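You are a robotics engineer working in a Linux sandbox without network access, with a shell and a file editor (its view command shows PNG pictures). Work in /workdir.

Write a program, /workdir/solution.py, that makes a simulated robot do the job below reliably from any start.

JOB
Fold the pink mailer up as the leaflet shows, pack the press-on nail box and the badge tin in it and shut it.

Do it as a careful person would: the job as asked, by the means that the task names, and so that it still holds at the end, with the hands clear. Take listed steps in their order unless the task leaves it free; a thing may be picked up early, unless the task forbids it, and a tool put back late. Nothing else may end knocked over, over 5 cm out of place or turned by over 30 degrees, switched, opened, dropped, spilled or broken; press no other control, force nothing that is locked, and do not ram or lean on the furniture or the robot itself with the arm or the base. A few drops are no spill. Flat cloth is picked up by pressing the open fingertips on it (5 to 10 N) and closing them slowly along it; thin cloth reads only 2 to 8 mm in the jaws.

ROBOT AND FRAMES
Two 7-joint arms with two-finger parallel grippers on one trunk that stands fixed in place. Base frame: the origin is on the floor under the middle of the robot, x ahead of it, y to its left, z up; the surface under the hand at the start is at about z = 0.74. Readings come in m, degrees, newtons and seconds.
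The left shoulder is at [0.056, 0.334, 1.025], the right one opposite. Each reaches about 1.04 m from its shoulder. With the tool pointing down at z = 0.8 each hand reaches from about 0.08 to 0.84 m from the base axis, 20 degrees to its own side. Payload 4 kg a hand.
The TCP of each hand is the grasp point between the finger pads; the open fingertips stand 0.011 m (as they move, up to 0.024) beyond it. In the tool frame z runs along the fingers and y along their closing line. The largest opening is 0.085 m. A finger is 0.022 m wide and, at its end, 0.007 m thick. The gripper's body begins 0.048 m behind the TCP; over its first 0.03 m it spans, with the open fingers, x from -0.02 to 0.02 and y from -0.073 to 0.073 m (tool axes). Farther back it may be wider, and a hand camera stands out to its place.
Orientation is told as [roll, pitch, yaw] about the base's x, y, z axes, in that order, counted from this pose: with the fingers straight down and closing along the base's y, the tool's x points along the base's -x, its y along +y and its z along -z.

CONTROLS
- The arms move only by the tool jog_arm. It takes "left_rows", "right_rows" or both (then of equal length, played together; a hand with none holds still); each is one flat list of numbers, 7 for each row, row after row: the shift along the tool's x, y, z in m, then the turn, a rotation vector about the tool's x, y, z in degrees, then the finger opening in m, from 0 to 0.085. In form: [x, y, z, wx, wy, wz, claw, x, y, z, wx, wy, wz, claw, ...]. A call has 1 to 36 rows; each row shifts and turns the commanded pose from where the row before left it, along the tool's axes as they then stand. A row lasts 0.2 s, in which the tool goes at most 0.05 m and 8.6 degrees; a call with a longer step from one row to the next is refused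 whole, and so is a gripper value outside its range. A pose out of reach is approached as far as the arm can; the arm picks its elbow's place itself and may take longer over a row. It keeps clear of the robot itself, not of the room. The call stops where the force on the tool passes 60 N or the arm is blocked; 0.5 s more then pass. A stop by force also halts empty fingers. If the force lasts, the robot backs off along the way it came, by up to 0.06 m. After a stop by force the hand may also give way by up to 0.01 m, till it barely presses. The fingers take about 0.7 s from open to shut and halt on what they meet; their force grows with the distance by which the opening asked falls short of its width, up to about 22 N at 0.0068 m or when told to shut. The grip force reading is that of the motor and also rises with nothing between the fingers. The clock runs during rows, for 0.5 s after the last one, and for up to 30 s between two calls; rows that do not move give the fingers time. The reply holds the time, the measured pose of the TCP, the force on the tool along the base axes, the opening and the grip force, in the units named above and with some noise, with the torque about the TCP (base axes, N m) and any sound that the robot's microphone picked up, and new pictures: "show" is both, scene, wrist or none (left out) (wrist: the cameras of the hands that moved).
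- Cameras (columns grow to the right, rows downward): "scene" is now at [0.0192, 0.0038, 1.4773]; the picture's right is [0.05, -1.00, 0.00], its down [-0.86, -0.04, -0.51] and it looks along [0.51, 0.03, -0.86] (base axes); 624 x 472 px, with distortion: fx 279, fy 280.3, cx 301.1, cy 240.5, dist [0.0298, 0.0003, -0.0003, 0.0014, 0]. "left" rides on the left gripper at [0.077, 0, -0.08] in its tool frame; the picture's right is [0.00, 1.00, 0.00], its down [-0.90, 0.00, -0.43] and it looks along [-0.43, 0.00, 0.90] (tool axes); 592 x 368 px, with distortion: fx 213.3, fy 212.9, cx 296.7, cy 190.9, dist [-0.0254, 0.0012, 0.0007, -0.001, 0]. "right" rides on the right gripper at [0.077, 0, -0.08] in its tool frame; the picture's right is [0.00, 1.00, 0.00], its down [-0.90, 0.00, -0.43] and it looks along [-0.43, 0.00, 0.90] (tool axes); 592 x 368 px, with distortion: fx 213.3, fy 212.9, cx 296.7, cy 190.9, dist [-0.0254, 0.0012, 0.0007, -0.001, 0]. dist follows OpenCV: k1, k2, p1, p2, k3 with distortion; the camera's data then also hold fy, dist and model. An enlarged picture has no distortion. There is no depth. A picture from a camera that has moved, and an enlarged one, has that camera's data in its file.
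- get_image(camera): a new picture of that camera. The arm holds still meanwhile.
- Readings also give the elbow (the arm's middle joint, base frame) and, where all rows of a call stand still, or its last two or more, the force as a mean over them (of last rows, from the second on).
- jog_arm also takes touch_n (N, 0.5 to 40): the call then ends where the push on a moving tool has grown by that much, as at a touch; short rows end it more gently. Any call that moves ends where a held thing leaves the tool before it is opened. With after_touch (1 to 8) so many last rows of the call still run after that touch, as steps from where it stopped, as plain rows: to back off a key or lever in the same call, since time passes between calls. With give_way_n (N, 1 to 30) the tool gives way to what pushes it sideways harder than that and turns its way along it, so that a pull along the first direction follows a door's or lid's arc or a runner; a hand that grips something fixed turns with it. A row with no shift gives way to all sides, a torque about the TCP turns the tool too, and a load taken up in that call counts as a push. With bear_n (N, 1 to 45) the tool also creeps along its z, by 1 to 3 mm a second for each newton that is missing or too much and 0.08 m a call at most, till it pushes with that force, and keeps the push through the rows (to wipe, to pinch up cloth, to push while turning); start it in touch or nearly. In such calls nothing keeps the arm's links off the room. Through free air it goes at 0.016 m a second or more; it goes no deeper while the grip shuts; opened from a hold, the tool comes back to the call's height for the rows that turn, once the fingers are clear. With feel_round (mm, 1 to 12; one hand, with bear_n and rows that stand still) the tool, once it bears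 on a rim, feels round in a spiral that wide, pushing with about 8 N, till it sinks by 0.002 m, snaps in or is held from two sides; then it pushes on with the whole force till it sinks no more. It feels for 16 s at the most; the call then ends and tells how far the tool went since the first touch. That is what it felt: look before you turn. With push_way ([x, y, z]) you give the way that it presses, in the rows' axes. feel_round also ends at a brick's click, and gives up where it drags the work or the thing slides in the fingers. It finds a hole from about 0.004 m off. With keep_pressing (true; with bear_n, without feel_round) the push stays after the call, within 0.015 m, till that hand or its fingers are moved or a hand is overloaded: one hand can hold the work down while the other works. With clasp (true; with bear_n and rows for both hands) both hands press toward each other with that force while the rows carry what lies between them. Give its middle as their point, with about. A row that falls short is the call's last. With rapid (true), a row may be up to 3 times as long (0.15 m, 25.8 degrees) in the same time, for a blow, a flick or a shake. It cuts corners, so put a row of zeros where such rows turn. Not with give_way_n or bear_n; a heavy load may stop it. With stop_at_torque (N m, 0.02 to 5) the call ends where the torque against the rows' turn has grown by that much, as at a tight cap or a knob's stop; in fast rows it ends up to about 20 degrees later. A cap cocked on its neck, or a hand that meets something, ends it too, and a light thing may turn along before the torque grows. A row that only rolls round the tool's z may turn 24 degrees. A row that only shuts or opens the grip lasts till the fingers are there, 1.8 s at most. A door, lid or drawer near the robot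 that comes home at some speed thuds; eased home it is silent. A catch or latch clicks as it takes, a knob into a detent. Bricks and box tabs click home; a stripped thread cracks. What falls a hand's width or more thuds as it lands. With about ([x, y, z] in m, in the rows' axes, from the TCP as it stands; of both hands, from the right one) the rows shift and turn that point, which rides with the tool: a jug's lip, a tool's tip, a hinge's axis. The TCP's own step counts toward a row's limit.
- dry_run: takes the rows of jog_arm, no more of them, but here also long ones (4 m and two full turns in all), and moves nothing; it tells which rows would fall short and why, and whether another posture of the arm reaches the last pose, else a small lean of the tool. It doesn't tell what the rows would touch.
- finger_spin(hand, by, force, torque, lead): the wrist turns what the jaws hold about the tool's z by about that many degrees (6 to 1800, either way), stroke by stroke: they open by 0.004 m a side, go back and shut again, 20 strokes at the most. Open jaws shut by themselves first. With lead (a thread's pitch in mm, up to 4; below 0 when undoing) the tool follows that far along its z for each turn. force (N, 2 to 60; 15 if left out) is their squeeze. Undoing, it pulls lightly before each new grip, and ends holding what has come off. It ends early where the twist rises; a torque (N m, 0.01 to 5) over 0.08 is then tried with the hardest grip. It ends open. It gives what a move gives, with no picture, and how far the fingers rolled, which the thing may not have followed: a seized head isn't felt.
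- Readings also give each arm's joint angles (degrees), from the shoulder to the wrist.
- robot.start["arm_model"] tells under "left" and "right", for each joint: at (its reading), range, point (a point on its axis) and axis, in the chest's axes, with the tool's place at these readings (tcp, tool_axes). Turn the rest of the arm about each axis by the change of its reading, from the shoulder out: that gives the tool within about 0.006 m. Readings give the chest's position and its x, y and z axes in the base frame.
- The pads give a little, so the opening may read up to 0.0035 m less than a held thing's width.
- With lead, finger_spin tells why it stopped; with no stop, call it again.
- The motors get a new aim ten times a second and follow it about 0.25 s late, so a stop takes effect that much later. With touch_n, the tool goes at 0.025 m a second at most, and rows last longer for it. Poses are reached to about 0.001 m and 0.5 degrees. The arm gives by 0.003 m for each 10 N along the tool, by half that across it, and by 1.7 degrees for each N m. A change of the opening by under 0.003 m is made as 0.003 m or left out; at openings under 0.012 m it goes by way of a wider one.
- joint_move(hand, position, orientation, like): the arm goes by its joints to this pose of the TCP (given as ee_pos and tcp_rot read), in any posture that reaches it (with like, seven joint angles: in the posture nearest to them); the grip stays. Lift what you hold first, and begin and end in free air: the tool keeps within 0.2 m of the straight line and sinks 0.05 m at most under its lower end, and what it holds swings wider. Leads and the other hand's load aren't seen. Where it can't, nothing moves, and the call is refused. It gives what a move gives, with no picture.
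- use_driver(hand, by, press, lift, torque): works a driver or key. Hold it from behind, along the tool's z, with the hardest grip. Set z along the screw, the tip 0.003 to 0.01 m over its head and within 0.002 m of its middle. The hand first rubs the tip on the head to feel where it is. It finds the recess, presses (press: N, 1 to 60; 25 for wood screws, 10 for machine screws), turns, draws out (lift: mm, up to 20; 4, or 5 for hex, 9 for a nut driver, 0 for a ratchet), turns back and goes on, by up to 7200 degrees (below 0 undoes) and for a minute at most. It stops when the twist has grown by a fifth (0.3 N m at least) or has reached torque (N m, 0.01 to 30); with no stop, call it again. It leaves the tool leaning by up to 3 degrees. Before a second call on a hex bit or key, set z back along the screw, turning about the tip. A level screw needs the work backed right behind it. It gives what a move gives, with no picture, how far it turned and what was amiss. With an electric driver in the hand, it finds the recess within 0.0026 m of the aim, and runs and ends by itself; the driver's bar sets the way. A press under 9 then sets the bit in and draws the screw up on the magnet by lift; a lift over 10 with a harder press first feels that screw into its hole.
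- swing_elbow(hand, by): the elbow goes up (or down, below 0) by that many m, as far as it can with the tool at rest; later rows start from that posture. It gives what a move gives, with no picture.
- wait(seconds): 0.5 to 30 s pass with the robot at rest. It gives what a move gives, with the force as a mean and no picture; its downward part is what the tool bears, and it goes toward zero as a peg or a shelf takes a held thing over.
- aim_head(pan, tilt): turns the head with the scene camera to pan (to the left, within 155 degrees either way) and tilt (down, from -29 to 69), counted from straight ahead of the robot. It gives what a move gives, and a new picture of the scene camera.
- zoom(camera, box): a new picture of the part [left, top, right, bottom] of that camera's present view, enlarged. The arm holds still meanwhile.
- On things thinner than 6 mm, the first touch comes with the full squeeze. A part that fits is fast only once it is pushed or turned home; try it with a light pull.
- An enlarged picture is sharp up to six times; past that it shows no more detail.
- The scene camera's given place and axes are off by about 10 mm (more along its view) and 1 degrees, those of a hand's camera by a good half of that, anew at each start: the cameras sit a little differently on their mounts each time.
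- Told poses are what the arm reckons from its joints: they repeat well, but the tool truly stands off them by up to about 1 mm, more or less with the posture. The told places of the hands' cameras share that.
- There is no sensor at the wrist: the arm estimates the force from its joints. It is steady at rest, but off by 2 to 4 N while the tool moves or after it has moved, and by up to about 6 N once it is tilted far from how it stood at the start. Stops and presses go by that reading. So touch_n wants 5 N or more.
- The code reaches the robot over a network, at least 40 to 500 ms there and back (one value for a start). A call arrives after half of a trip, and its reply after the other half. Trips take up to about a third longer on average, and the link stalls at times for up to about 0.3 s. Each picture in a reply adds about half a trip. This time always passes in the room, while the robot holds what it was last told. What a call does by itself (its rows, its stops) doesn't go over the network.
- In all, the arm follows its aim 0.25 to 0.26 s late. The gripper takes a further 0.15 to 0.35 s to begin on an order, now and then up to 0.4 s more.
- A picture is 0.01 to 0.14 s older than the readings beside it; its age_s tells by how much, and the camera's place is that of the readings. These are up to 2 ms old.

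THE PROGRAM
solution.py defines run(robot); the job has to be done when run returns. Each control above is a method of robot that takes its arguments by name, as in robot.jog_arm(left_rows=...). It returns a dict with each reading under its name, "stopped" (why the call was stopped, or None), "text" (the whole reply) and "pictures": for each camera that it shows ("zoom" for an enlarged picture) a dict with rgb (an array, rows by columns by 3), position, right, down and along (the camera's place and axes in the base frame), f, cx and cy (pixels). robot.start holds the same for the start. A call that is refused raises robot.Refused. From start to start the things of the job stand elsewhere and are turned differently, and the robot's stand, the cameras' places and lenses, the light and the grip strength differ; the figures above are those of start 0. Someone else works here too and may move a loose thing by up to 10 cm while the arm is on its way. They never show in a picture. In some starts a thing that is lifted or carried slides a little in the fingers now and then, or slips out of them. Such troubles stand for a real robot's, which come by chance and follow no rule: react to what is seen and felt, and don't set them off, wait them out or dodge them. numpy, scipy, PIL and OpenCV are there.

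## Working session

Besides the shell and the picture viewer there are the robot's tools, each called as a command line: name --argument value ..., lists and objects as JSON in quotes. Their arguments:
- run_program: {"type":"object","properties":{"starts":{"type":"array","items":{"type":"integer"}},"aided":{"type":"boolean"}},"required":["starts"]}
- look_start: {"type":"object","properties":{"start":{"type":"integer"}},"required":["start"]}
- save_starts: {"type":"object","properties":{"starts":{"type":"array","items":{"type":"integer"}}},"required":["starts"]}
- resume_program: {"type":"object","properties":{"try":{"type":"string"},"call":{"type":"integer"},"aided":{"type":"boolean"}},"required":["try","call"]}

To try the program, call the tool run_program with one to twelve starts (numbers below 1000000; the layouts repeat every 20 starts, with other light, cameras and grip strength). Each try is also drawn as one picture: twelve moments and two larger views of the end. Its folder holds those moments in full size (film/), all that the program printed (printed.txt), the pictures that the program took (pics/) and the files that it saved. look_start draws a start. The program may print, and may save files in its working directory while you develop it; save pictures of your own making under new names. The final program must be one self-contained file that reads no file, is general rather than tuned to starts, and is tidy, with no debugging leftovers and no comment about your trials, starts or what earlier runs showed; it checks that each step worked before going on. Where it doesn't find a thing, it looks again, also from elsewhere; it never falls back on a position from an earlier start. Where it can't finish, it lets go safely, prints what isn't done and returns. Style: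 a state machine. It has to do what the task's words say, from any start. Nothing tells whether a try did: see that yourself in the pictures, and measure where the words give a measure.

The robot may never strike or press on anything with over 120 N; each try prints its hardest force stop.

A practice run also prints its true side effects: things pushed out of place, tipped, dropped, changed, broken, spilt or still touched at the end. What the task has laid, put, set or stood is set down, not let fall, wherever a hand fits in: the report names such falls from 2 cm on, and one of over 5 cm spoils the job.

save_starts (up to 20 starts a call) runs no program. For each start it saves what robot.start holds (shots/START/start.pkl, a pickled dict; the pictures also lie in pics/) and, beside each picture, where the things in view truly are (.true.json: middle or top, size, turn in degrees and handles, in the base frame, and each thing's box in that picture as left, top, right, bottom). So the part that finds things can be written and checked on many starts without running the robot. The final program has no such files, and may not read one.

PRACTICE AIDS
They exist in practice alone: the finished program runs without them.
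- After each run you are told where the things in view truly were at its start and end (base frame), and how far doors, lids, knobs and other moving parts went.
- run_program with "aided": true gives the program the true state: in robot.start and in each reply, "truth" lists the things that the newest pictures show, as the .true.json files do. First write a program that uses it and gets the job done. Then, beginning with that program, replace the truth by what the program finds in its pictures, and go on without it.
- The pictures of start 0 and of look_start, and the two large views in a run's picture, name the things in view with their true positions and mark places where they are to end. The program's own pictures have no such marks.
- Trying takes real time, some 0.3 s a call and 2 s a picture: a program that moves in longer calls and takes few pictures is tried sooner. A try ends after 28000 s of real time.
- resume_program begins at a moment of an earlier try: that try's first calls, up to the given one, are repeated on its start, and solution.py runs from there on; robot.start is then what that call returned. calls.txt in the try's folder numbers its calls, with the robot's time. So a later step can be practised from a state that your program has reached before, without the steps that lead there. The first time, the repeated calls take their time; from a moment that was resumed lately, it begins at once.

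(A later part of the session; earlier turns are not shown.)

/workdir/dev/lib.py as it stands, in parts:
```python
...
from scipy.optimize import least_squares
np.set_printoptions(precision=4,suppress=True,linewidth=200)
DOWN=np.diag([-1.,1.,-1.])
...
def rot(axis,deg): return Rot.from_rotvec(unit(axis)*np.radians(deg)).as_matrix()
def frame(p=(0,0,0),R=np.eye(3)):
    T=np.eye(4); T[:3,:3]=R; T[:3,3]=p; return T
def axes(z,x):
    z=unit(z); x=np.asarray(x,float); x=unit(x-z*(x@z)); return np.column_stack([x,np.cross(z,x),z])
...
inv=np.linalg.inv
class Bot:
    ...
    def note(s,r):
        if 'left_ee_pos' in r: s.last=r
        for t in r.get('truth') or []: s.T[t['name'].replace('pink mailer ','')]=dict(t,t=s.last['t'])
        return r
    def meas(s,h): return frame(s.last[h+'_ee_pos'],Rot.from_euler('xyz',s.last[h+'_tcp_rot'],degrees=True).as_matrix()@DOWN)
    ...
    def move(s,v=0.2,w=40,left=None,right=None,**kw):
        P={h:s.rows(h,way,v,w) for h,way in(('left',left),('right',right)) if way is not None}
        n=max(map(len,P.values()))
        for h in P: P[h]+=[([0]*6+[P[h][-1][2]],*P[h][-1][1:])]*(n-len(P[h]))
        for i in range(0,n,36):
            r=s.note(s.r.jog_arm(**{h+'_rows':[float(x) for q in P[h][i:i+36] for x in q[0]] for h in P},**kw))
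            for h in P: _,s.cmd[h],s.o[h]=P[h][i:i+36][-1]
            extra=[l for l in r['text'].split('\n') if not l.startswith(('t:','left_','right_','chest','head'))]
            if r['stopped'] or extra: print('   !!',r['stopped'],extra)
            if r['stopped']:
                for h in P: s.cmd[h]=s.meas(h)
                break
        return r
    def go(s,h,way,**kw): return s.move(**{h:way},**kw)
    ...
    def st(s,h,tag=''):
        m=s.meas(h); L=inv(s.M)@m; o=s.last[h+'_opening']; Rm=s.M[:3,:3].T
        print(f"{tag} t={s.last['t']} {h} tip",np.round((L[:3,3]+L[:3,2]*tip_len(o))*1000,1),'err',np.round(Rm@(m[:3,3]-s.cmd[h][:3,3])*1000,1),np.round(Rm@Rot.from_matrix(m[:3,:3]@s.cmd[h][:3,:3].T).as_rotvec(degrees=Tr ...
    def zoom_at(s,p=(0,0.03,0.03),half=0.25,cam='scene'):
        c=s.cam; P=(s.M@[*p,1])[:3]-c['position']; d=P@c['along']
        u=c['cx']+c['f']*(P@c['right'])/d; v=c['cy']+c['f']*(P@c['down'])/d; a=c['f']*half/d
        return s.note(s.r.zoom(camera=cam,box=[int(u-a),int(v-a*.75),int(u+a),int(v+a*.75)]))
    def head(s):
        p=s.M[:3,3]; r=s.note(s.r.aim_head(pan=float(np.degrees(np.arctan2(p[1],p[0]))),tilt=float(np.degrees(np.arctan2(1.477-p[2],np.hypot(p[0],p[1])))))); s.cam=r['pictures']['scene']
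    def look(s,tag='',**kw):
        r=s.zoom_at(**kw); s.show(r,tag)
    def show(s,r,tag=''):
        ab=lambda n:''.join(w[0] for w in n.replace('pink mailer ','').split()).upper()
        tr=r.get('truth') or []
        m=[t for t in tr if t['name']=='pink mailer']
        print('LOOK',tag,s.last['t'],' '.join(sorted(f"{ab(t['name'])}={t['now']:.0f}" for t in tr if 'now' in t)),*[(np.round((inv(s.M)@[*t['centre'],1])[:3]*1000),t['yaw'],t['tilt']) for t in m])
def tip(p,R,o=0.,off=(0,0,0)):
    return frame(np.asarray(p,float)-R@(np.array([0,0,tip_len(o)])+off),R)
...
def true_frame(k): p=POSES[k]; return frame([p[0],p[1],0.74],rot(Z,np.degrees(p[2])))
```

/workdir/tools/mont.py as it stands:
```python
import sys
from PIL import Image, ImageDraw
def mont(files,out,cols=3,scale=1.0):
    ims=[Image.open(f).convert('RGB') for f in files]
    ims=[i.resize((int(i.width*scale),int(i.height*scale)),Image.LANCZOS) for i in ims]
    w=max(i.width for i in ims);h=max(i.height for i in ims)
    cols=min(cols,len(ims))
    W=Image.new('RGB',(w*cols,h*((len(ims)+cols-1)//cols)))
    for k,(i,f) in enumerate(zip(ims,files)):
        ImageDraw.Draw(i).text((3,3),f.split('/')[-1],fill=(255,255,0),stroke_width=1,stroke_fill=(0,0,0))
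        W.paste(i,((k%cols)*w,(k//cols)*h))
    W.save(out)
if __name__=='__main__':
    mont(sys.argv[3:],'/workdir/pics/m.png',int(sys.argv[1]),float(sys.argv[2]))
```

```bash
cd /workdir; d=$(ls -d runs/* | tail -1); cat $d/printed.txt; ls $d/pics/*.png
```

```text
   !! None ["left joints allow a turn about the tool's z of: [60.0, -360.0]", "right joints allow a turn about the tool's z of: [360.0, -70.0]"]
 t=1.5 left tip [450.3 349.8 989.2] err [ 0.3 -0.2  0.1] [-0.1 -0.1  0.1] F [-0.5 -1.6  0.2] o 0.0852
 t=1.5 right tip [ 449.2 -300.8  988.9] err [-0.8 -0.8 -0.2] [0.1 0.  0. ] F [-0.1  1.4  0.2] o 0.0852
LOOK  2.6 BW=-0 LBE=0 LFE=-0 LIW=-0 LLW=0 LOW=-0 LWT=-0 RBE=0 RFE=-0 RIW=-0 ROW=-0 RWT=-0 (array([ 0., -0.,  1.]), -80.0, 0)
   !! None ['left hand out of reach, approached as far as the arm can: row 8 (row 8: joint 6 at its end (1 is at the shoulder); short by 0.013 m and 1.0 degrees)', "left joints allow a turn about the tool's z of: [20.0, -330.0]"]
 t=6.4 left tip [-73.9 159.9 221.9] err [-73.8 -41.5   7.6] [ 6.1 -0.7 -2.5] F [ 0.3 -1.9  0.6] o 0.0852
LOOK  6.4 BW=-0 L=-0 LBE=0 LIW=-0 LLW=0 LOW=-0 LWT=-0 RBE=0 RIW=-0 RLW=0 TF=-0 (array([ 0., -0.,  1.]), -80.0, 0)
LOOK  6.4 BW=-0 L=-0 LBE=0 LIW=-0 LLW=0 LOW=-0 LWT=-0 RBE=0 RIW=-0 RLW=0 TF=-0 (array([ 0., -0.,  1.]), -80.0, 0)
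LOOK  6.4 BW=-0 L=-0 LBE=0 LIW=-0 LLW=0 LOW=-0 LWT=-0 RBE=0 RIW=-0 RLW=0 TF=-0 (array([ 0., -0.,  1.]), -80.0, 0)
LOOK  6.4 BW=-0 L=-0 LBE=0 LIW=-0 LLW=0 LOW=-0 LWT=-0 RBE=0 RIW=-0 RLW=0 TF=-0 (array([ 0., -0.,  1.]), -80.0, 0)
LOOK  6.4 BW=-0 L=-0 LBE=0 LIW=-0 LLW=0 LOW=-0 LWT=-0 RBE=0 RIW=-0 RLW=0 TF=-0 (array([ 0., -0.,  1.]), -80.0, 0)
LOOK  6.4 BW=-0 L=-0 LBE=0 LIW=-0 LLW=0 LOW=-0 LWT=-0 RBE=0 RIW=-0 RLW=0 TF=-0 (array([ 0., -0.,  1.]), -80.0, 0)
   !! None ["left joints allow a turn about the tool's z of: [70.0, -360.0]", "right joints allow a turn about the tool's z of: [360.0, -60.0]"]
 t=12.2 right tip [270.4 -50.9  10.8] err [ 0.3 -0.8  0.8] [-0.1 -0.1  0.1] F [-0.2 -0.2  0.3] o 0.0
   !! stopped in row 7 (right hand): the force on the tool changed by as much as was asked; the commanded pose now lies on the row's line, as far along as the tool got ["right joints allow a turn about the tool's z of: [360.0, -60.0]", "stopped in row 7 (right hand): the force on the tool changed by as much as was asked; the commanded pose now lies on the row's line, as far along as the tool got"]
touch t=14.3 right tip [270.1 -50.4  -0.4] err [0. 0. 0.] [0. 0. 0.] F [ 0.1 -1.7  2. ] o 0.0
t: 14.3
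left_ee_pos: [0.382, 0.4036, 0.9232]
left_tcp_rot: [-0.4, -6.2, 8.0]
left_contact_force: [-2.0, -1.5, -0.3]
left_ft_torque: [0.21, -0.24, -0.01]
left_opening: 0.0
left_grasp_force: 28.7
left_joint angles: [-46.0, 11.7, -36.9, 122.3, 9.5, 42.4, 175.4]
left_elbow: [0.1119, 0.3931, 1.438]
right_ee_pos: [0.4737, -0.2426, 0.7638]
right_tcp_rot: [-0.1, 0.1, 10.4]
right_contact_force: [-1.7, -0.4, 2.0]
right_ft_torque: [0.12, -0.15, 0.15]
right_opening: 0.0
right_grasp_force: 25.3
right_joint angles: [-8.5, 44.6, -30.3, 110.0, 37.6, 35.7, 144.4]
right_elbow: [0.3491, -0.3801, 1.3269]
right joints allow a turn about the tool's z of: [360.0, -60.0]
chest position: [0.0001, 0.0, 1.0248]
chest axes: [[1.0, 0.0, 0.0], [0.0, 1.0, 0.0], [0.0, 0.0, 1.0]]
head pan, tilt: [3.9, 57.1]
stopped in row 7 (right hand): the force on the tool changed by as much as was asked; the commanded pose now lies on the row's line, as far along as the tool got
   !! None ["right joints allow a turn about the tool's z of: [360.0, -60.0]"]
zero t=15.2 right tip [270.4 -50.4  -0.4] err [0.2 0.1 0. ] [0. 0. 0.] F [ 0.3 -1.7  1.7] o 0.0
   !! None ["right joints allow a turn about the tool's z of: [360.0, -60.0]"]
up t=16.0 right tip [270.6 -50.6   5.2] err [ 0.6 -0.6  0.2] [ 0.  -0.1  0.1] F [ 0.  -0.9 -0.6] o 0.0
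   !! None ["right joints allow a turn about the tool's z of: [360.0, -60.0]"]
0.002 t=16.8 right tip [270.3 -50.1   1.9] err [ 0.2 -0.1 -0.1] [-0.1 -0.1  0.1] F [-1.  -0.6  1.7] o 0.0
   !! None ["right joints allow a turn about the tool's z of: [360.0, -60.0]"]
0.001 t=17.6 right tip [270.1 -50.1   0.8] err [ 0.1 -0.1 -0.2] [-0.1 -0.1  0.1] F [-1.2 -0.7  1.8] o 0.0
   !! None ["right joints allow a turn about the tool's z of: [360.0, -60.0]"]
0 t=18.4 right tip [270.2 -50.2  -0.1] err [ 0.1 -0.2 -0.1] [-0.1 -0.1  0.1] F [-1.2 -0.7  1.7] o 0.0
   !! None ["right joints allow a turn about the tool's z of: [360.0, -60.0]"]
-0.001 t=19.2 right tip [270.2 -49.9  -0.2] err [0.2 0.1 0.8] [ 0.  -0.1  0.1] F [-0.8 -0.7  3.2] o 0.0
   !! None ["right joints allow a turn about the tool's z of: [360.0, -60.0]"]
-0.002 t=20.0 right tip [270.2 -49.9  -0.2] err [0.2 0.1 1.8] [ 0.  -0.1  0.1] F [-0.8 -1.5  5.9] o 0.0
   !! None ["right joints allow a turn about the tool's z of: [360.0, -60.0]"]
-0.003 t=20.8 right tip [270.2 -49.9  -0.2] err [0.2 0.1 2.8] [ 0.  -0.1  0.1] F [-0.8 -2.1  8.4] o 0.0
   !! None ["right joints allow a turn about the tool's z of: [360.0, -60.0]"]
-0.003 t=21.6 right tip [270.2 -49.9  -0.2] err [0.2 0.1 2.8] [ 0.  -0.1  0.1] F [-0.6 -2.2  8.6] o 0.0
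   !! None ["right joints allow a turn about the tool's z of: [360.0, -60.0]"]
-0.003 t=22.4 right tip [270.2 -49.9  -0.2] err [0.2 0.1 2.8] [ 0.  -0.1  0.1] F [-0.7 -2.1  8.6] o 0.0
   !! None ["right joints allow a turn about the tool's z of: [360.0, -60.0]"]
-0.004 t=23.2 right tip [270.3 -49.9  -0.2] err [0.2 0.1 3.8] [ 0.  -0.2  0.1] F [-0.7 -2.5 10.7] o 0.0
   !! None ["right joints allow a turn about the tool's z of: [360.0, -60.0]"]
0.0 t=24.0 right tip [270.2 -50.2  -0.1] err [ 0.1 -0.2 -0.1] [-0.1 -0.1  0.1] F [-0.8 -0.7  1.8] o 0.0
   !! None ["right joints allow a turn about the tool's z of: [360.0, -60.0]"]
0.002 t=24.8 right tip [270.4 -50.1   1.9] err [ 0.3 -0.1 -0.1] [ 0.  -0.1  0.1] F [-1.1 -0.8  0.7] o 0.0
   !! None ["right joints allow a turn about the tool's z of: [360.0, -60.0]"]
0.1 t=25.9 right tip [270.5 -50.1 100.4] err [ 0.4 -0.1  0.4] [ 0.1 -0.1  0.1] F [ 0.9 -1.3 -0.3] o 0.0
jm t=33.6 right tip [ 314.   109.7 1018.6] err [0. 0. 0.] [0. 0. 0.] F [ 0.7 -1.   0.8] o 0.0
   !! None ["right joints allow a turn about the tool's z of: [290.0, -140.0]"]
jm0 t=34.6 right tip [ 314.5  109.6 1018.4] err [ 0.5 -0.1 -0.2] [ 0.  -0.1 -0. ] F [ 1.2 -1.   0.9] o 0.0
   !! None ["right joints allow a turn about the tool's z of: [290.0, -140.0]"]
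 t=35.4 right tip [ 314.4  109.6 1018.4] err [ 0.4 -0.1 -0.2] [ 0.  -0.1 -0. ] F [ 1.2 -1.1  1. ] o 0.0
[[0.5419166093809614, -0.8377929722076949, -0.06655316819235041, 0.316], [0.03694416809533141, -0.055365615483665837, 0.9977824297239649, 0.0854], [-0.8396198645344133, -0.5431736226488836, 0.0009480177751301222, 1.0184], [0.0, 0.0, 0.0, 1.0]]
   !! None ["right joints allow a turn about the tool's z of: [290.0, -140.0]"]
 t=37.3 right tip [ 315.3   96.5 1018.4] err [ 0.4 -0.1 -0.2] [ 0.  -0.1 -0. ] F [ 1.2 -1.1  1.1] o 0.0848
[[0.5419166093809614, -0.8377929722076949, -0.06655316819235041, 0.316], [0.03694416809533141, -0.055365615483665837, 0.9977824297239649, 0.0854], [-0.8396198645344133, -0.5431736226488836, 0.0009480177751301222, 1.0184], [0.0, 0.0, 0.0, 1.0]]
jm t=42.6 right tip [ 315.2   96.8 1018.8] err [0. 0. 0.] [0. 0. 0.] F [ 2.2 -1.  -0.6] o 0.0848
   !! None ["right joints allow a turn about the tool's z of: [360.0, -50.0]"]
jm0 t=44.6 right tip [ 314.3  109.9 1018.8] err [0. 0. 0.] [0. 0. 0.] F [ 2.2 -1.  -0.6] o 0.0
   !! None ["right joints allow a turn about the tool's z of: [360.0, -50.0]"]
 t=45.4 right tip [ 314.3  109.9 1018.8] err [0. 0. 0.] [0. 0. 0.] F [ 2.  -1.  -0.6] o 0.0
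[[0.839562077617489, 0.5388697445901507, -0.06895590034182153, 0.316], [0.057235600431950556, 0.03848583313322141, 0.9976186278790287, 0.0857], [0.5402403204776551, -0.8415095002514159, 0.001468712637938234, 1.0188], [0.0, 0.0, 0.0, 1.0]]
   !! None ["right joints allow a turn about the tool's z of: [360.0, -50.0]"]
 t=47.4 right tip [ 315.2   96.6 1018.8] err [0. 0. 0.] [0. 0. 0.] F [ 2.1 -1.  -0.6] o 0.0852
[[0.839562077617489, 0.5388697445901507, -0.06895590034182153, 0.316], [0.057235600431950556, 0.03848583313322141, 0.9976186278790287, 0.0857], [0.5402403204776551, -0.8415095002514159, 0.001468712637938234, 1.0188], [0.0, 0.0, 0.0, 1.0]]
runs/003_start15/pics/000_left.png
runs/003_start15/pics/000_right.png
runs/003_start15/pics/000_scene.png
runs/003_start15/pics/002_scene.png
runs/003_start15/pics/003_zoom.png
runs/003_start15/pics/005_left.png
runs/003_start15/pics/006_zoom.png
runs/003_start15/pics/007_zoom.png
runs/003_start15/pics/008_zoom.png
runs/003_start15/pics/009_zoom.png
runs/003_start15/pics/010_zoom.png
runs/003_start15/pics/034_zoom.png
runs/003_start15/pics/036_zoom.png
runs/003_start15/pics/041_zoom.png
runs/003_start15/pics/043_zoom.png
```

```bash
cd /workdir; d=runs/003_start15; cat > tools/grip.py <<'E'
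import json,numpy as np,cv2
d='runs/003_start15/pics/'
T1=np.array([[0.5419166093809614, -0.8377929722076949, -0.06655316819235041, 0.316], [0.03694416809533141, -0.055365615483665837, 0.9977824297239649, 0.0854], [-0.8396198645344133, -0.5431736226488836, 0.0009480177751301222, 1.0184], [0.0, 0.0, 0.0, 1.0]])
T2=np.array([[0.839562077617489, 0.5388697445901507, -0.06895590034182153, 0.316], [0.057235600431950556, 0.03848583313322141, 0.9976186278790287, 0.0857], [0.5402403204776551, -0.8415095002514159, 0.001468712637938234, 1.0188], [0.0, 0.0, 0.0, 1.0]])
out=[]
for n,T,ax in(('034',T1,1),('036',T1,1),('041',T2,0),('043',T2,0)):
    im=cv2.resize(cv2.imread(d+n+'_zoom.png'),None,fx=1.5,fy=1.5); c=json.load(open(d+n+'_zoom.json'))
    im=(255*(im/255.)**0.6).astype(np.uint8)
    def pr(a,z):
        p=np.zeros(4);p[3]=1;p[ax]=a/1000;p[2]=z/1000
        P=(T@p)[:3]-c['position'];dd=P@c['along']
        return (int(1.5*(c['cx']+c['f']*(P@c['right'])/dd)),int(1.5*(c['cy']+c['f']*(P@c['down'])/dd)))
    for a in range(-100,101,20):
        for z in range(-200,41,20):
            cv2.circle(im,pr(a,z),1,(0,255,255),-1)
        cv2.putText(im,str(a),pr(a,60),0,0.4,(255,0,0))
    for z in range(-200,41,20): cv2.putText(im,str(z),pr(-100,z),0,0.4,(255,0,0))
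    out.append(im)
cv2.imwrite('pics/m.png',np.vstack([np.hstack(out[:2]),np.hstack(out[2:])]))
E
python3 tools/grip.py
```

```text
(no output)
```

View /workdir/pics/m.png

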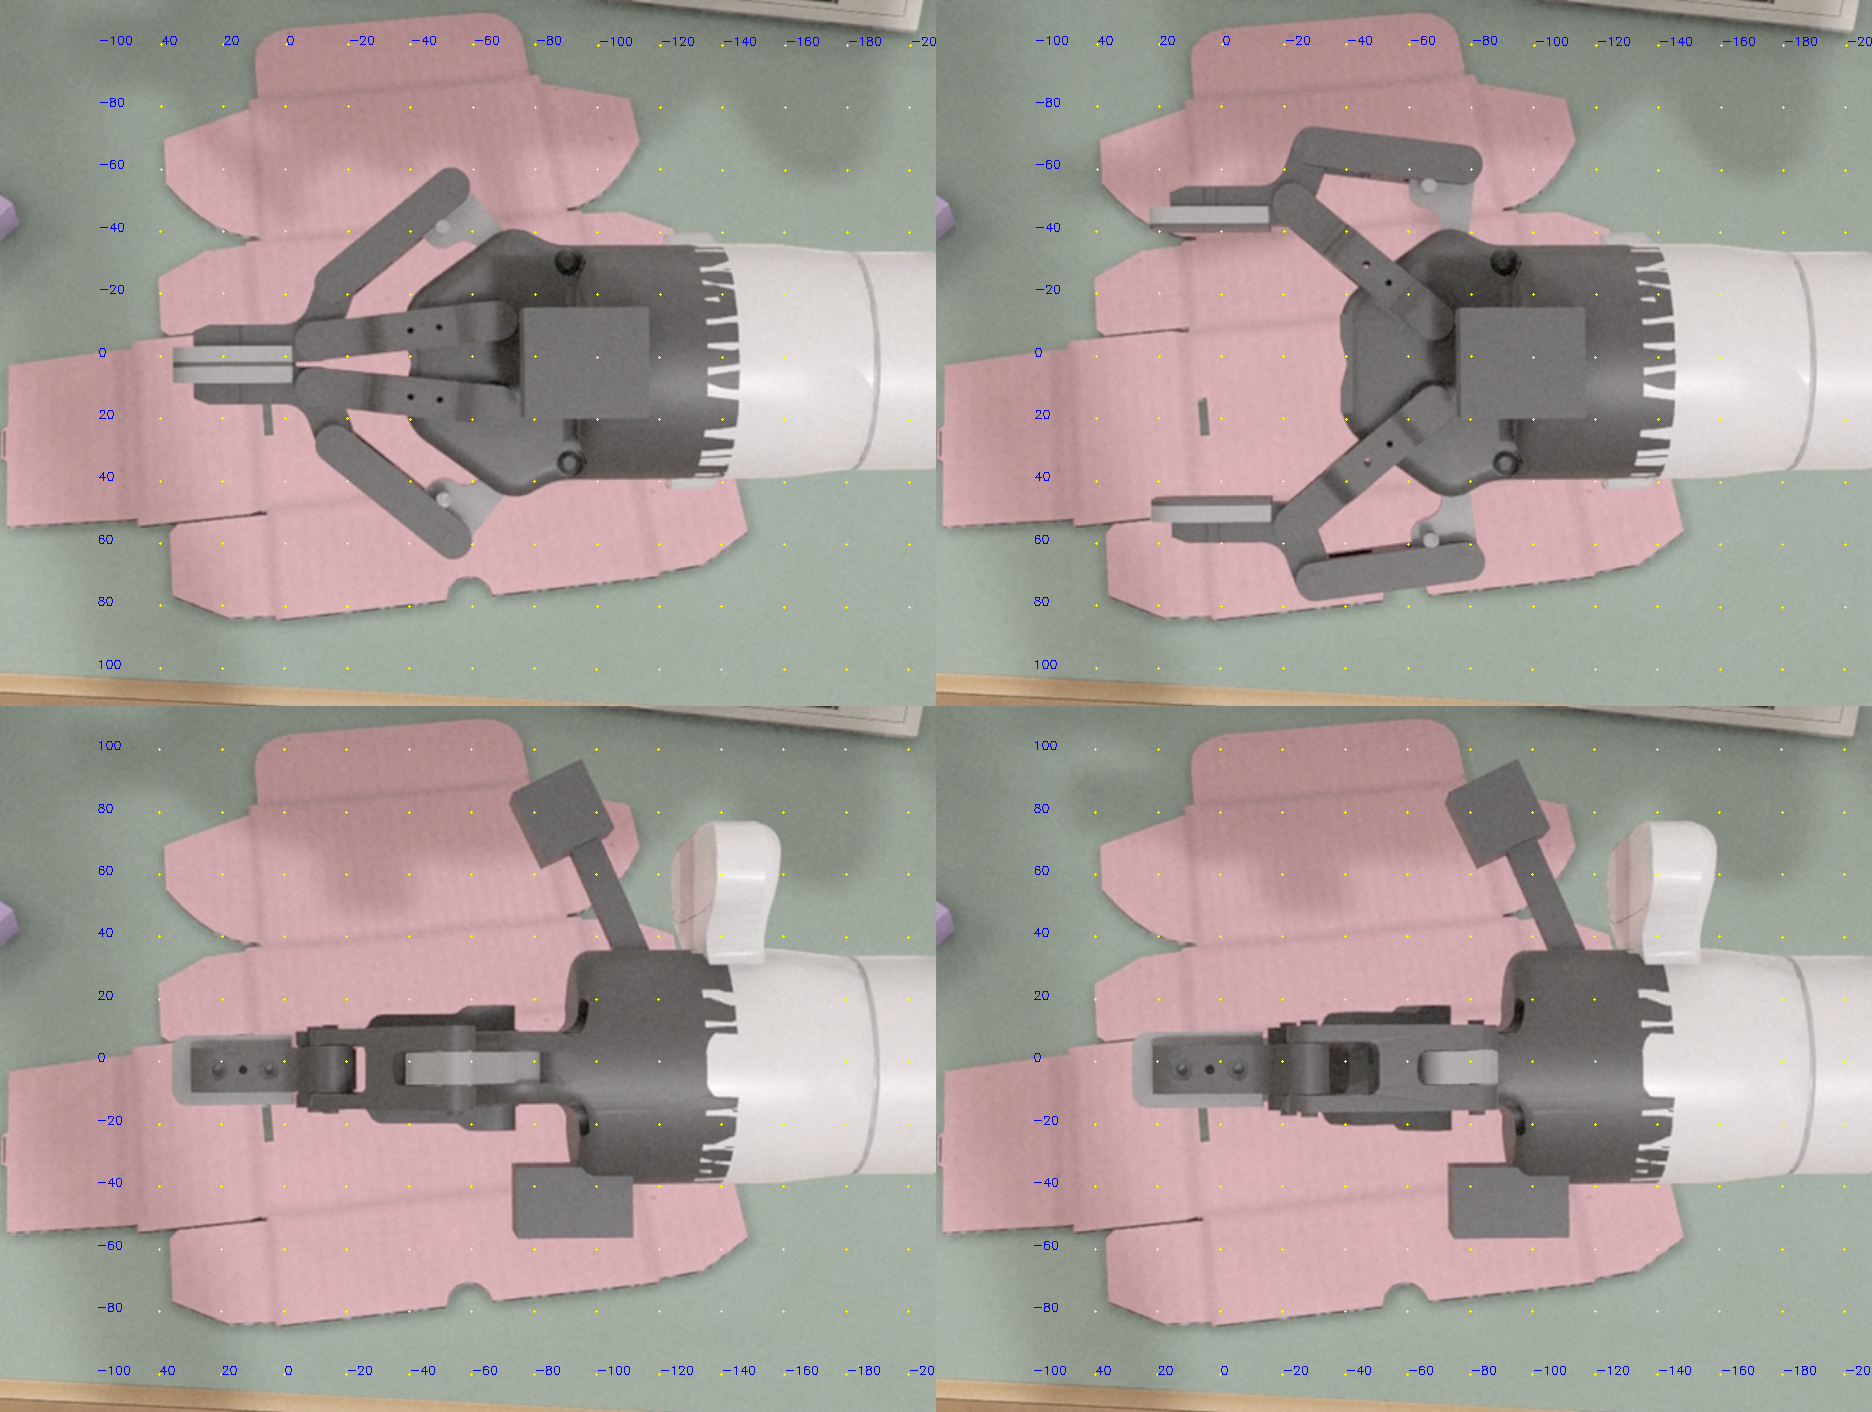

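```bash
cd /workdir; python3 - <<'E'
import re
s=open('dev/lib.py').read()
s=s.replace("('t:','left_','right_','chest','head')","('t:','left_','right_','chest','head','left joints','right joints','stopped')")
s=s.replace("np.set_printoptions","import builtins\ndef print(*a):\n    with open('log.txt','a') as f: builtins.print(*a,file=f)\nnp.set_printoptions",1)
open('dev/lib.py','w').write(s)
E
cat > dev/e2.py <<'E'
def run(robot):
    b=Bot(robot); 
    b.move(left=[frame([0.45,0.35,1.0],DOWN)],right=[frame([0.45,-0.35,1.0],DOWN)])
    b.M=true_frame(8); b.head(); b.look(p=(0,0.07,0),half=0.27)
    Rl=rot(X,-15)@axes(-Z,-Y)
    out=[]
    for c,tg in (([0,0.0,0.30],[(0,0.07,0.27)]),([0.03,0.17,0.27],[(0.07,0.22,0.08),(0.08,0.14,0.08),(-0.07,0.22,0.08),(-0.08,0.14,0.08)]),([0.1,0.03,0.25],[(0.11,0.08,0.07),(0.16,0,0.09),(0.11,-0.08,0.07),(0,-0.09,0.07)])):
        b.go('left',[frame(np.array(c)-Rl@[0.077,0,-0.08],Rl)],v=0.15); b.st('left')
        r=b.note(robot.get_image(camera='left')); b.cam=r['pictures']['left']; out.append((b.meas('left'),b.cam))
        for x,y,h in tg: out.append((b.meas('left'),b.zoom_at((x,y,0),h,'left')['pictures']['zoom']))
    pickle.dump(out,open('views.pkl','wb'))
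E
cat dev/lib.py dev/e2.py > solution.py; cat > tools/last.sh <<'E'
cd /workdir; d=$(ls -d runs/* | tail -1); echo $d $(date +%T); cat $d/log.txt; tail -5 $d/printed.txt
E
```

```text
(no output)
```

run_program --starts '[8]' --aided true

```text
start 8: the program ran to its end; ended at 19 s after 18 calls; force stops 0; side effects: none; picture: runs/004_start8/film.png
truly, at the start (base frame, m): pink mailer middle [0.43, 0.044, 0.741], turned -79.0 degrees; press-on nail box middle [0.503, 0.353, 0.749], turned 23.0 degrees; pink mailer inside top [0.434, 0.045, 0.743], turned -79.0 degrees; badge tin middle [0.524, -0.273, 0.749], turned -112.0 degrees; pink mailer left back ear middle [0.488, 0.169, 0.741], turned to 0.0 degrees (shut 90.0, open 0.0); pink mailer left inner wall middle [0.396, 0.227, 0.741], turned to -0.0 degrees (shut 90.0, open 0.0); pink mailer left wall top middle [0.402, 0.196, 0.741], turned to -0.0 degrees (shut 90.0, open 0.0); pink mailer left lid wing middle [0.569, 0.175, 0.741], turned to 0.0 degrees (shut 90.0, open 0.0); pink mailer left outer wall middle [0.408, 0.164, 0.741], turned to -0.0 degrees (shut 90.0, open 0.0); pink mailer back wall middle [0.51, 0.059, 0.741], turned to -0.0 degrees (shut 90.0, open 0.0); pink mailer left front ear middle [0.332, 0.14, 0.741], turned to -0.0 degrees (shut 90.0, open 0.0); pink mailer right inner wall middle [0.465, -0.139, 0.741], turned to -0.0 degrees (shut 90.0, open 0.0); pink mailer right wall top middle [0.459, -0.108, 0.741], turned to -0.0 degrees (shut 90.0, open 0.0); pink mailer lid middle [0.587, 0.073, 0.741], turned to -0.0 degrees (shut 90.0, open 0.0); pink mailer right outer wall middle [0.453, -0.077, 0.741], turned to -0.0 degrees (shut 90.0, open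 0.0); pink mailer right front ear middle [0.373, -0.081, 0.741], turned to -0.0 degrees (shut 90.0, open 0.0)
truly, at the end (base frame, m): pink mailer middle [0.43, 0.044, 0.741], turned -79.0 degrees; press-on nail box middle [0.503, 0.353, 0.749], turned 23.0 degrees; pink mailer inside top [0.434, 0.045, 0.743], turned -79.0 degrees; badge tin middle [0.524, -0.273, 0.749], turned -112.0 degrees; pink mailer right back ear middle [0.529, -0.052, 0.741], turned to 0.0 degrees (shut 90.0, open 0.0); pink mailer right outer wall middle [0.453, -0.077, 0.741], turned to -0.0 degrees (shut 90.0, open 0.0); pink mailer right lid wing middle [0.606, -0.028, 0.741], turned to 0.0 degrees (shut 90.0, open 0.0); pink mailer right wall top middle [0.459, -0.108, 0.741], turned to -0.0 degrees (shut 90.0, open 0.0); pink mailer back wall middle [0.51, 0.059, 0.741], turned to -0.0 degrees (shut 90.0, open 0.0); pink mailer right inner wall middle [0.465, -0.139, 0.741], turned to -0.0 degrees (shut 90.0, open 0.0); pink mailer lid middle [0.587, 0.073, 0.741], turned to -0.0 degrees (shut 90.0, open 0.0); pink mailer right front ear middle [0.373, -0.081, 0.741], turned to -0.0 degrees (shut 90.0, open 0.0); pink mailer front wall middle [0.352, 0.029, 0.741], turned to 0.0 degrees (shut 90.0, open 0.0); pink mailer tuck flap middle [0.661, 0.087, 0.741], turned to -0.0 degrees (shut 90.0, open 0.0); pink mailer left back ear middle [0.488, 0.169, 0.741], turned to 0.0 degrees (shut 90.0, open 0.0); pink mailer left lid wing middle [0.569, 0.175, 0.741], turned to 0.0 degrees (shut 90.0, open 0.0)
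truly, parts that move: pink mailer left back ear turns from 90 (shut) to 0 (open) degrees: 0 at the start, 0 to 0 on the way, 0 at the end; pink mailer left inner wall turns from 90 (shut) to 0 (open) degrees: -0 at the start, -0 to -0 on the way, -0 at the end; pink mailer left wall top turns from 90 (shut) to 0 (open) degrees: -0 at the start, -0 to -0 on the way, -0 at the end; pink mailer left lid wing turns from 90 (shut) to 0 (open) degrees: 0 at the start, 0 to 0 on the way, 0 at the end; pink mailer left outer wall turns from 90 (shut) to 0 (open) degrees: -0 at the start, -0 to -0 on the way, -0 at the end; pink mailer back wall turns from 90 (shut) to 0 (open) degrees: -0 at the start, -0 to -0 on the way, -0 at the end; pink mailer left front ear turns from 90 (shut) to 0 (open) degrees: -0 at the start, -0 to -0 on the way, -0 at the end; pink mailer right inner wall turns from 90 (shut) to 0 (open) degrees: -0 at the start, -0 to -0 on the way, -0 at the end
```

```bash
cd /workdir; . tools/last.sh; ls $d $d/pics/*.png
```

```text
runs/004_start8 23:47:17
LOOK  3.5 BW=-0 LBE=0 LFE=-0 LIW=-0 LLW=0 LOW=-0 LWT=-0 RBE=0 RFE=-0 RIW=-0 ROW=-0 RWT=-0 (array([-0., -0.,  1.]), -79.0, 0)
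 t=7.4 left tip [  0.9  50.  192.1] err [ 1.  -0.9 -0.1] [0.1 0.2 0. ] F [-0.4 -1.8  0.8] o 0.0852
   !! None ['left hand out of reach, approached as far as the arm can: row 6 (row 6: joint 4, 6 at its end (1 is at the shoulder); short by 0.014 m and 0.0 degrees)']
 t=10.8 left tip [ 28.1 207.  164. ] err [ -1.9 -13.9   1.8] [-0.  -0.2  0. ] F [-0.3 -1.4  0.8] o 0.0852
 t=15.9 left tip [ 97.8  67.6 144.2] err [ -2.2 -13.3   2. ] [0.2 0.  0.1] F [-1.5 -0.3  0. ] o 0.0852
runs/004_start8/pics/000_left.png
runs/004_start8/pics/000_right.png
runs/004_start8/pics/000_scene.png
runs/004_start8/pics/002_scene.png
runs/004_start8/pics/003_zoom.png
runs/004_start8/pics/005_left.png
runs/004_start8/pics/006_zoom.png
runs/004_start8/pics/009_left.png
runs/004_start8/pics/010_zoom.png
runs/004_start8/pics/011_zoom.png
runs/004_start8/pics/012_zoom.png
runs/004_start8/pics/013_zoom.png
runs/004_start8/pics/016_left.png
runs/004_start8/pics/017_zoom.png
runs/004_start8/pics/018_zoom.png
runs/004_start8/pics/019_zoom.png
runs/004_start8/pics/020_zoom.png

runs/004_start8:
calls.txt
film
film.png
log.txt
pics
printed.txt
solution.py
views.pkl
```

```bash
cd /workdir; cat > tools/rect.py <<'E'
import sys; sys.path.insert(0,'dev')
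from lib import *
from builtins import print
V=pickle.load(open('runs/004_start8/views.pkl','rb')); M=true_frame(8)
def rect(c,x0,x1,y0,y1,k,dT=np.eye(4),z=0.003):
    xs,ys=np.meshgrid(np.arange(x0*k,x1*k)/k/1000,np.arange(y1*k,y0*k,-1)/k/1000)
    C=frame(c['position'],np.column_stack([c['right'],c['down'],c['along']]))@dT
    A=inv(C)@M
    P=np.stack([xs,ys,0*xs+z],-1)@A[:3,:3].T+A[:3,3]
    return cv2.remap(c['rgb'],(c['cx']-.5+c['f']*P[...,0]/P[...,2]).astype('f'),(c['cy']-.5+c['f']*P[...,1]/P[...,2]).astype('f'),cv2.INTER_CUBIC)
if __name__=='__main__':
    k=3
    im=rect(V[1][1],-230,230,-130,280,k)[...,::-1].copy()
    P=lambda x,y:(int((x+230)*k),int((280-y)*k))
    for y in(-51.5,51.5,109.5,209.5):
        for x in range(-80,81,10): cv2.circle(im,P(x,y),1,(255,0,0))
    for s in(1,-1):
        for x in(93.2,151.3,158.1):
            for y in range(-40,41,10): cv2.circle(im,P(s*x,y),1,(255,0,0))
        for y in range(120,210,10): cv2.circle(im,P(s*82,y),1,(255,0,0))
    cv2.imwrite('pics/m.png',im)
E
python3 tools/rect.py; cp pics/m.png pics/m1.png; d=runs/004_start8/pics; python3 tools/mont.py 3 1 $d/0{10,11,17,18,19,20}_zoom.png
```

```text
(no output)
```

View /workdir/pics/m1.png

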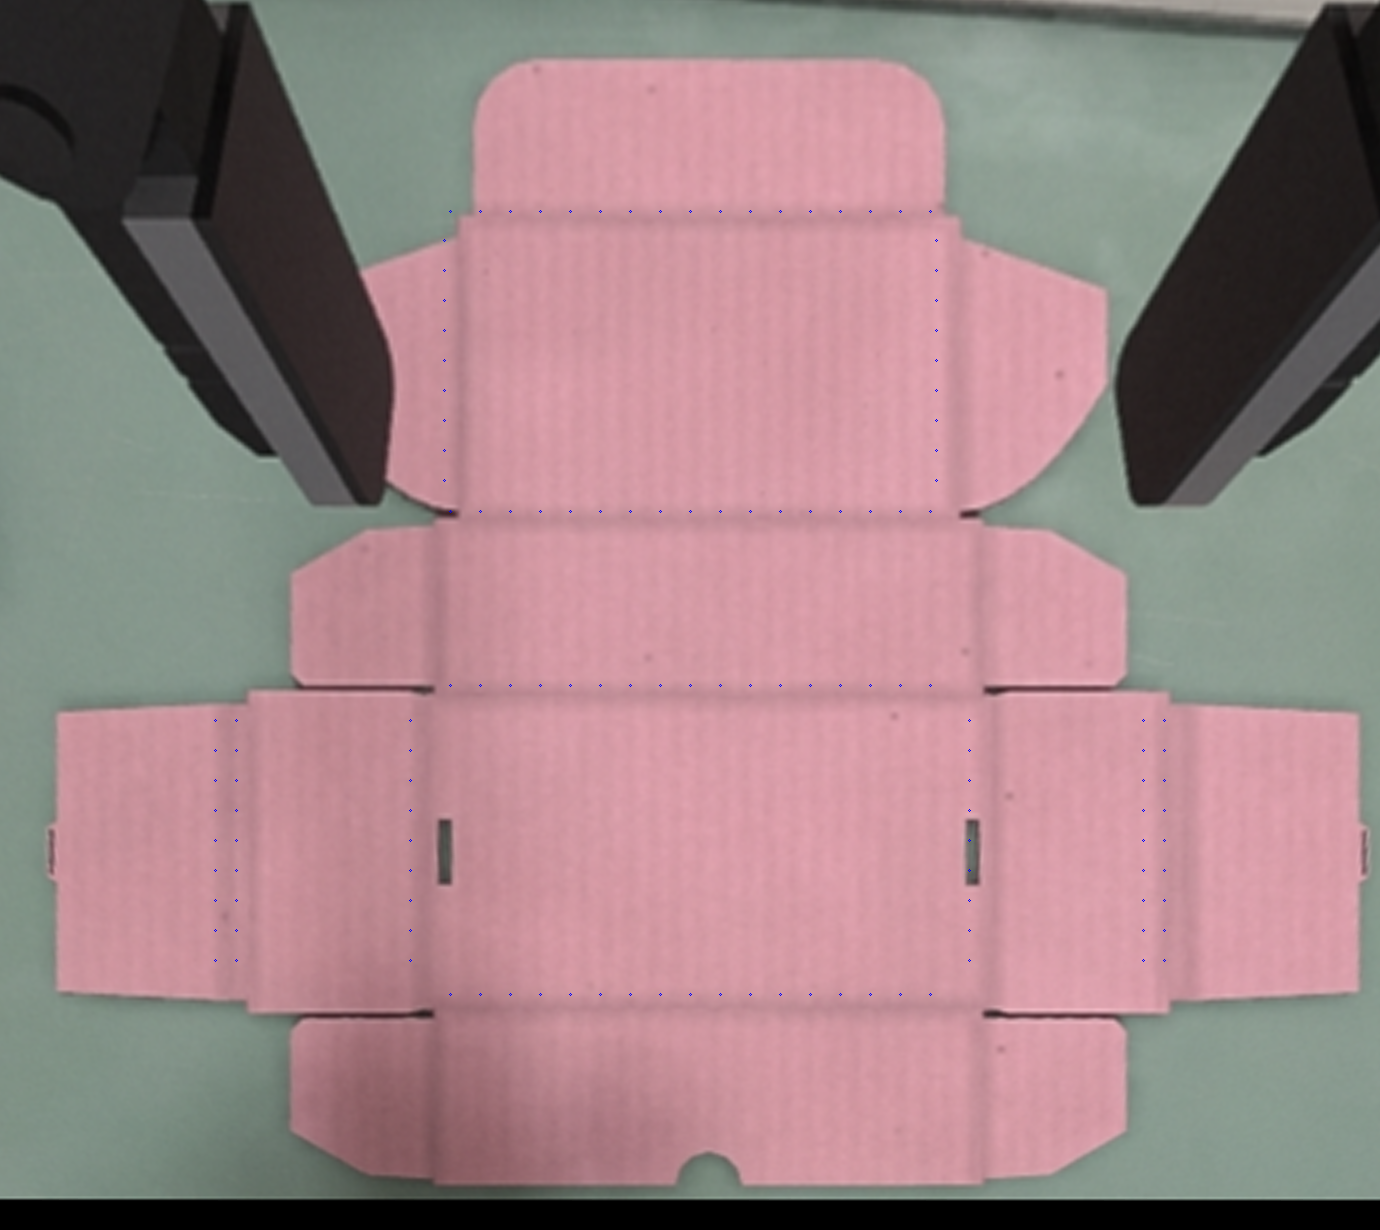

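View /workdir/pics/m.png

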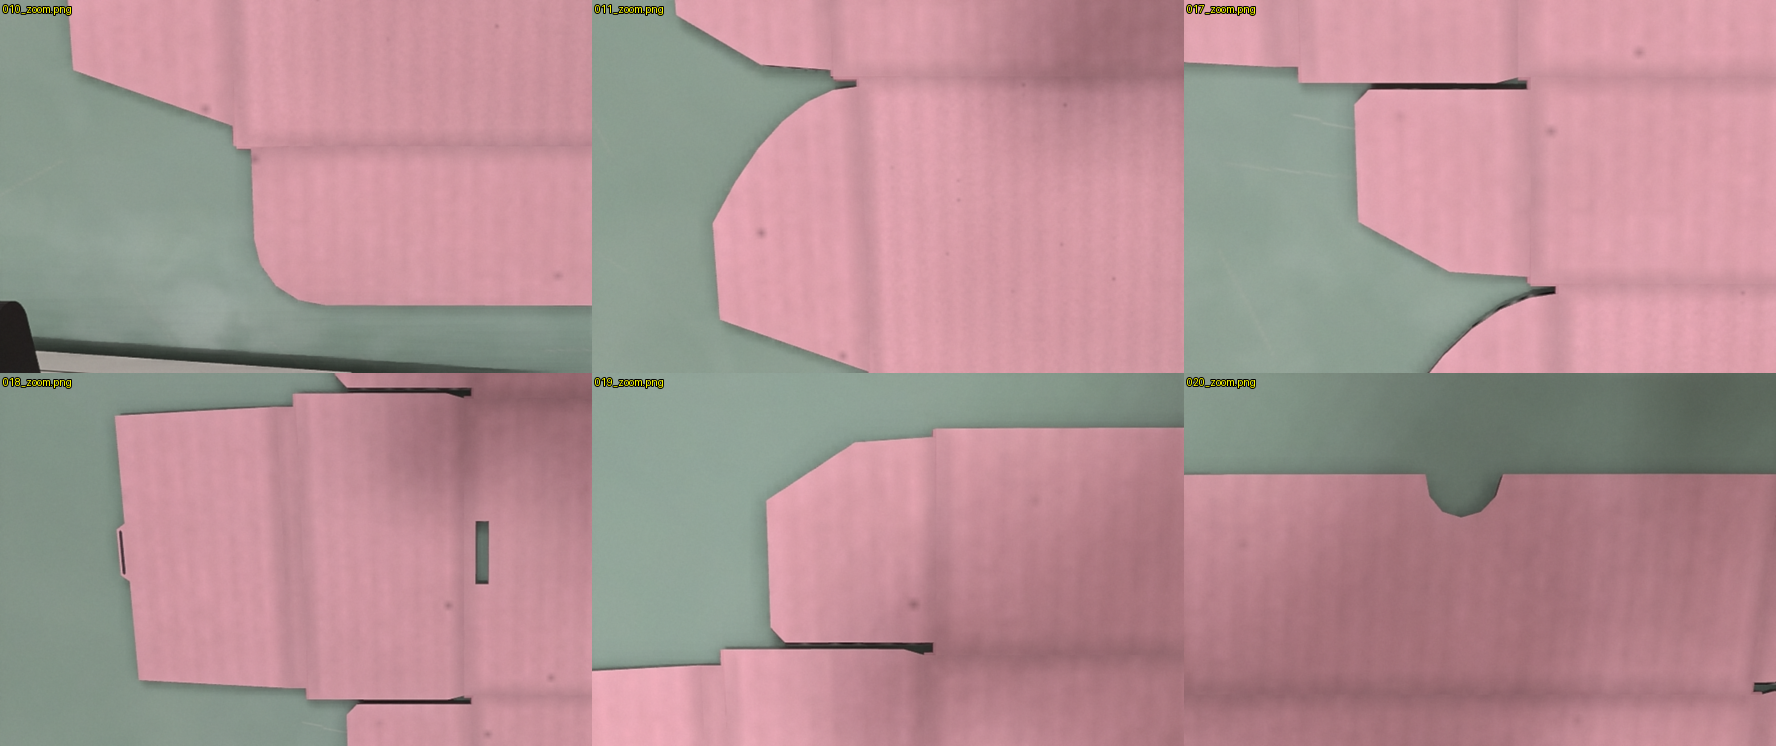

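```bash
cd /workdir; cat > dev/e3.py <<'E'
def run(robot):
    b=Bot(robot); 
    b.move(left=[(frame([0.45,0.3,0.95],DOWN),0.)],right=[(frame([0.45,-0.3,0.95],DOWN),0.)])
    b.M=true_frame(8); b.head()
    Rr=rot(Y,35)@axes(-Z,-Y); Rl=axes(-Z,-Y)
    off=np.array([0,0.0075,0])*np.sign(-Rr[2,1])
    e=lambda a,r,u=-0.05:tip([u,-0.0515-r*np.cos(np.radians(a)),0.0003+r*np.sin(np.radians(a))],Rl,off=(-0.011,0,0))
    b.move(right=[tip([0.06,0.02,0.03],Rr,off=off)],left=[frame([0,0,0.03])@e(0,0.063)],v=0.15)
    b.move(right=[tip([0.06,0.02,-0.001],Rr,off=off)],left=[e(0,0.063)],v=0.03); b.st('right'); b.st('left')
    for r in(0.059,0.058,0.057,0.0565):
        b.go('left',[e(0,r)],v=0.01); b.st('left',str(r))
    for a0,a1 in((0,10),(10,30),(30,50)):
        b.go('left',[e(a,0.0565) for a in np.linspace(a0,a1,6)[1:]]); b.st('left',str(a1)); b.look(str(a1),p=(0,-0.03,0.02),half=0.2)
    b.go('left',[e(50,0.07),e(50,0.1,-0.15)],v=0.05); b.look('rel',p=(0,-0.03,0.02),half=0.2)
    robot.wait(seconds=10); b.look('rel+10',p=(0,-0.03,0.02),half=0.2)
    b.show(robot.get_image(camera='left'));b.show(robot.get_image(camera='right'))
E
cat dev/lib.py dev/e3.py > solution.py
```

```text
(no output)
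```

run_program --starts '[8]' --aided true

```text
start 8: the program ran to its end; ended at 37 s after 20 calls; force stops 0; side effects: order box is still touched; picture: runs/005_start8/film.png
truly, at the start (base frame, m): pink mailer middle [0.43, 0.044, 0.741], turned -79.0 degrees; press-on nail box middle [0.503, 0.353, 0.749], turned 23.0 degrees; pink mailer inside top [0.434, 0.045, 0.743], turned -79.0 degrees; badge tin middle [0.524, -0.273, 0.749], turned -112.0 degrees; pink mailer left back ear middle [0.488, 0.169, 0.741], turned to 0.0 degrees (shut 90.0, open 0.0); pink mailer left inner wall middle [0.396, 0.227, 0.741], turned to -0.0 degrees (shut 90.0, open 0.0); pink mailer left wall top middle [0.402, 0.196, 0.741], turned to -0.0 degrees (shut 90.0, open 0.0); pink mailer left lid wing middle [0.569, 0.175, 0.741], turned to 0.0 degrees (shut 90.0, open 0.0); pink mailer left outer wall middle [0.408, 0.164, 0.741], turned to -0.0 degrees (shut 90.0, open 0.0); pink mailer back wall middle [0.51, 0.059, 0.741], turned to -0.0 degrees (shut 90.0, open 0.0); pink mailer left front ear middle [0.332, 0.14, 0.741], turned to -0.0 degrees (shut 90.0, open 0.0); pink mailer right inner wall middle [0.465, -0.139, 0.741], turned to -0.0 degrees (shut 90.0, open 0.0); pink mailer right wall top middle [0.459, -0.108, 0.741], turned to -0.0 degrees (shut 90.0, open 0.0); pink mailer lid middle [0.587, 0.073, 0.741], turned to -0.0 degrees (shut 90.0, open 0.0); pink mailer right outer wall middle [0.453, -0.077, 0.741], turned to -0.0 degrees (shut 90.0, open 0.0); pink mailer right front ear middle [0.373, -0.081, 0.741], turned to -0.0 degrees (shut 90.0, open 0.0)
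truly, at the end (base frame, m): pink mailer middle [0.431, 0.044, 0.741], turned -80.0 degrees; press-on nail box middle [0.503, 0.353, 0.749], turned 23.0 degrees; pink mailer inside top [0.435, 0.045, 0.743], turned -80.0 degrees; badge tin middle [0.524, -0.273, 0.749], turned -112.0 degrees; pink mailer right outer wall middle [0.453, -0.076, 0.742], turned to 0.0 degrees (shut 90.0, open 0.0); pink mailer right back ear middle [0.529, -0.052, 0.742], turned to 0.0 degrees (shut 90.0, open 0.0); pink mailer right wall top middle [0.459, -0.108, 0.742], turned to -0.0 degrees (shut 90.0, open 0.0); pink mailer back wall middle [0.51, 0.059, 0.741], turned to 0.0 degrees (shut 90.0, open 0.0); pink mailer right front ear middle [0.373, -0.08, 0.742], turned to 0.0 degrees (shut 90.0, open 0.0); pink mailer left front ear middle [0.333, 0.141, 0.742], turned to 0.0 degrees (shut 90.0, open 0.0); pink mailer right inner wall middle [0.464, -0.139, 0.742], turned to -0.0 degrees (shut 90.0, open 0.0); pink mailer front wall middle [0.352, 0.03, 0.742], turned to 0.0 degrees (shut 90.0, open 0.0); pink mailer right lid wing middle [0.607, -0.028, 0.742], turned to 0.0 degrees (shut 90.0, open 0.0); pink mailer lid middle [0.588, 0.073, 0.741], turned to 0.0 degrees (shut 90.0, open 0.0); pink mailer left wall top middle [0.403, 0.197, 0.741], turned to -0.0 degrees (shut 90.0, open 0.0); pink mailer left outer wall middle [0.409, 0.165, 0.741], turned to -0.0 degrees (shut 90.0, open 0.0)
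truly, parts that move: pink mailer left back ear turns from 90 (shut) to 0 (open) degrees: 0 at the start, 0 to 0 on the way, 0 at the end; pink mailer left inner wall turns from 90 (shut) to 0 (open) degrees: -0 at the start, -0 to -0 on the way, -0 at the end; pink mailer left wall top turns from 90 (shut) to 0 (open) degrees: -0 at the start, -0 to -0 on the way, -0 at the end; pink mailer left lid wing turns from 90 (shut) to 0 (open) degrees: 0 at the start, 0 to 0 on the way, 0 at the end; pink mailer left outer wall turns from 90 (shut) to 0 (open) degrees: -0 at the start, -0 to -0 on the way, -0 at the end; pink mailer back wall turns from 90 (shut) to 0 (open) degrees: -0 at the start, -0 to -0 on the way, 0 at the end; pink mailer left front ear turns from 90 (shut) to 0 (open) degrees: -0 at the start, -0 to -0 on the way, 0 at the end; pink mailer right inner wall turns from 90 (shut) to 0 (open) degrees: -0 at the start, -0 to -0 on the way, -0 at the end
```

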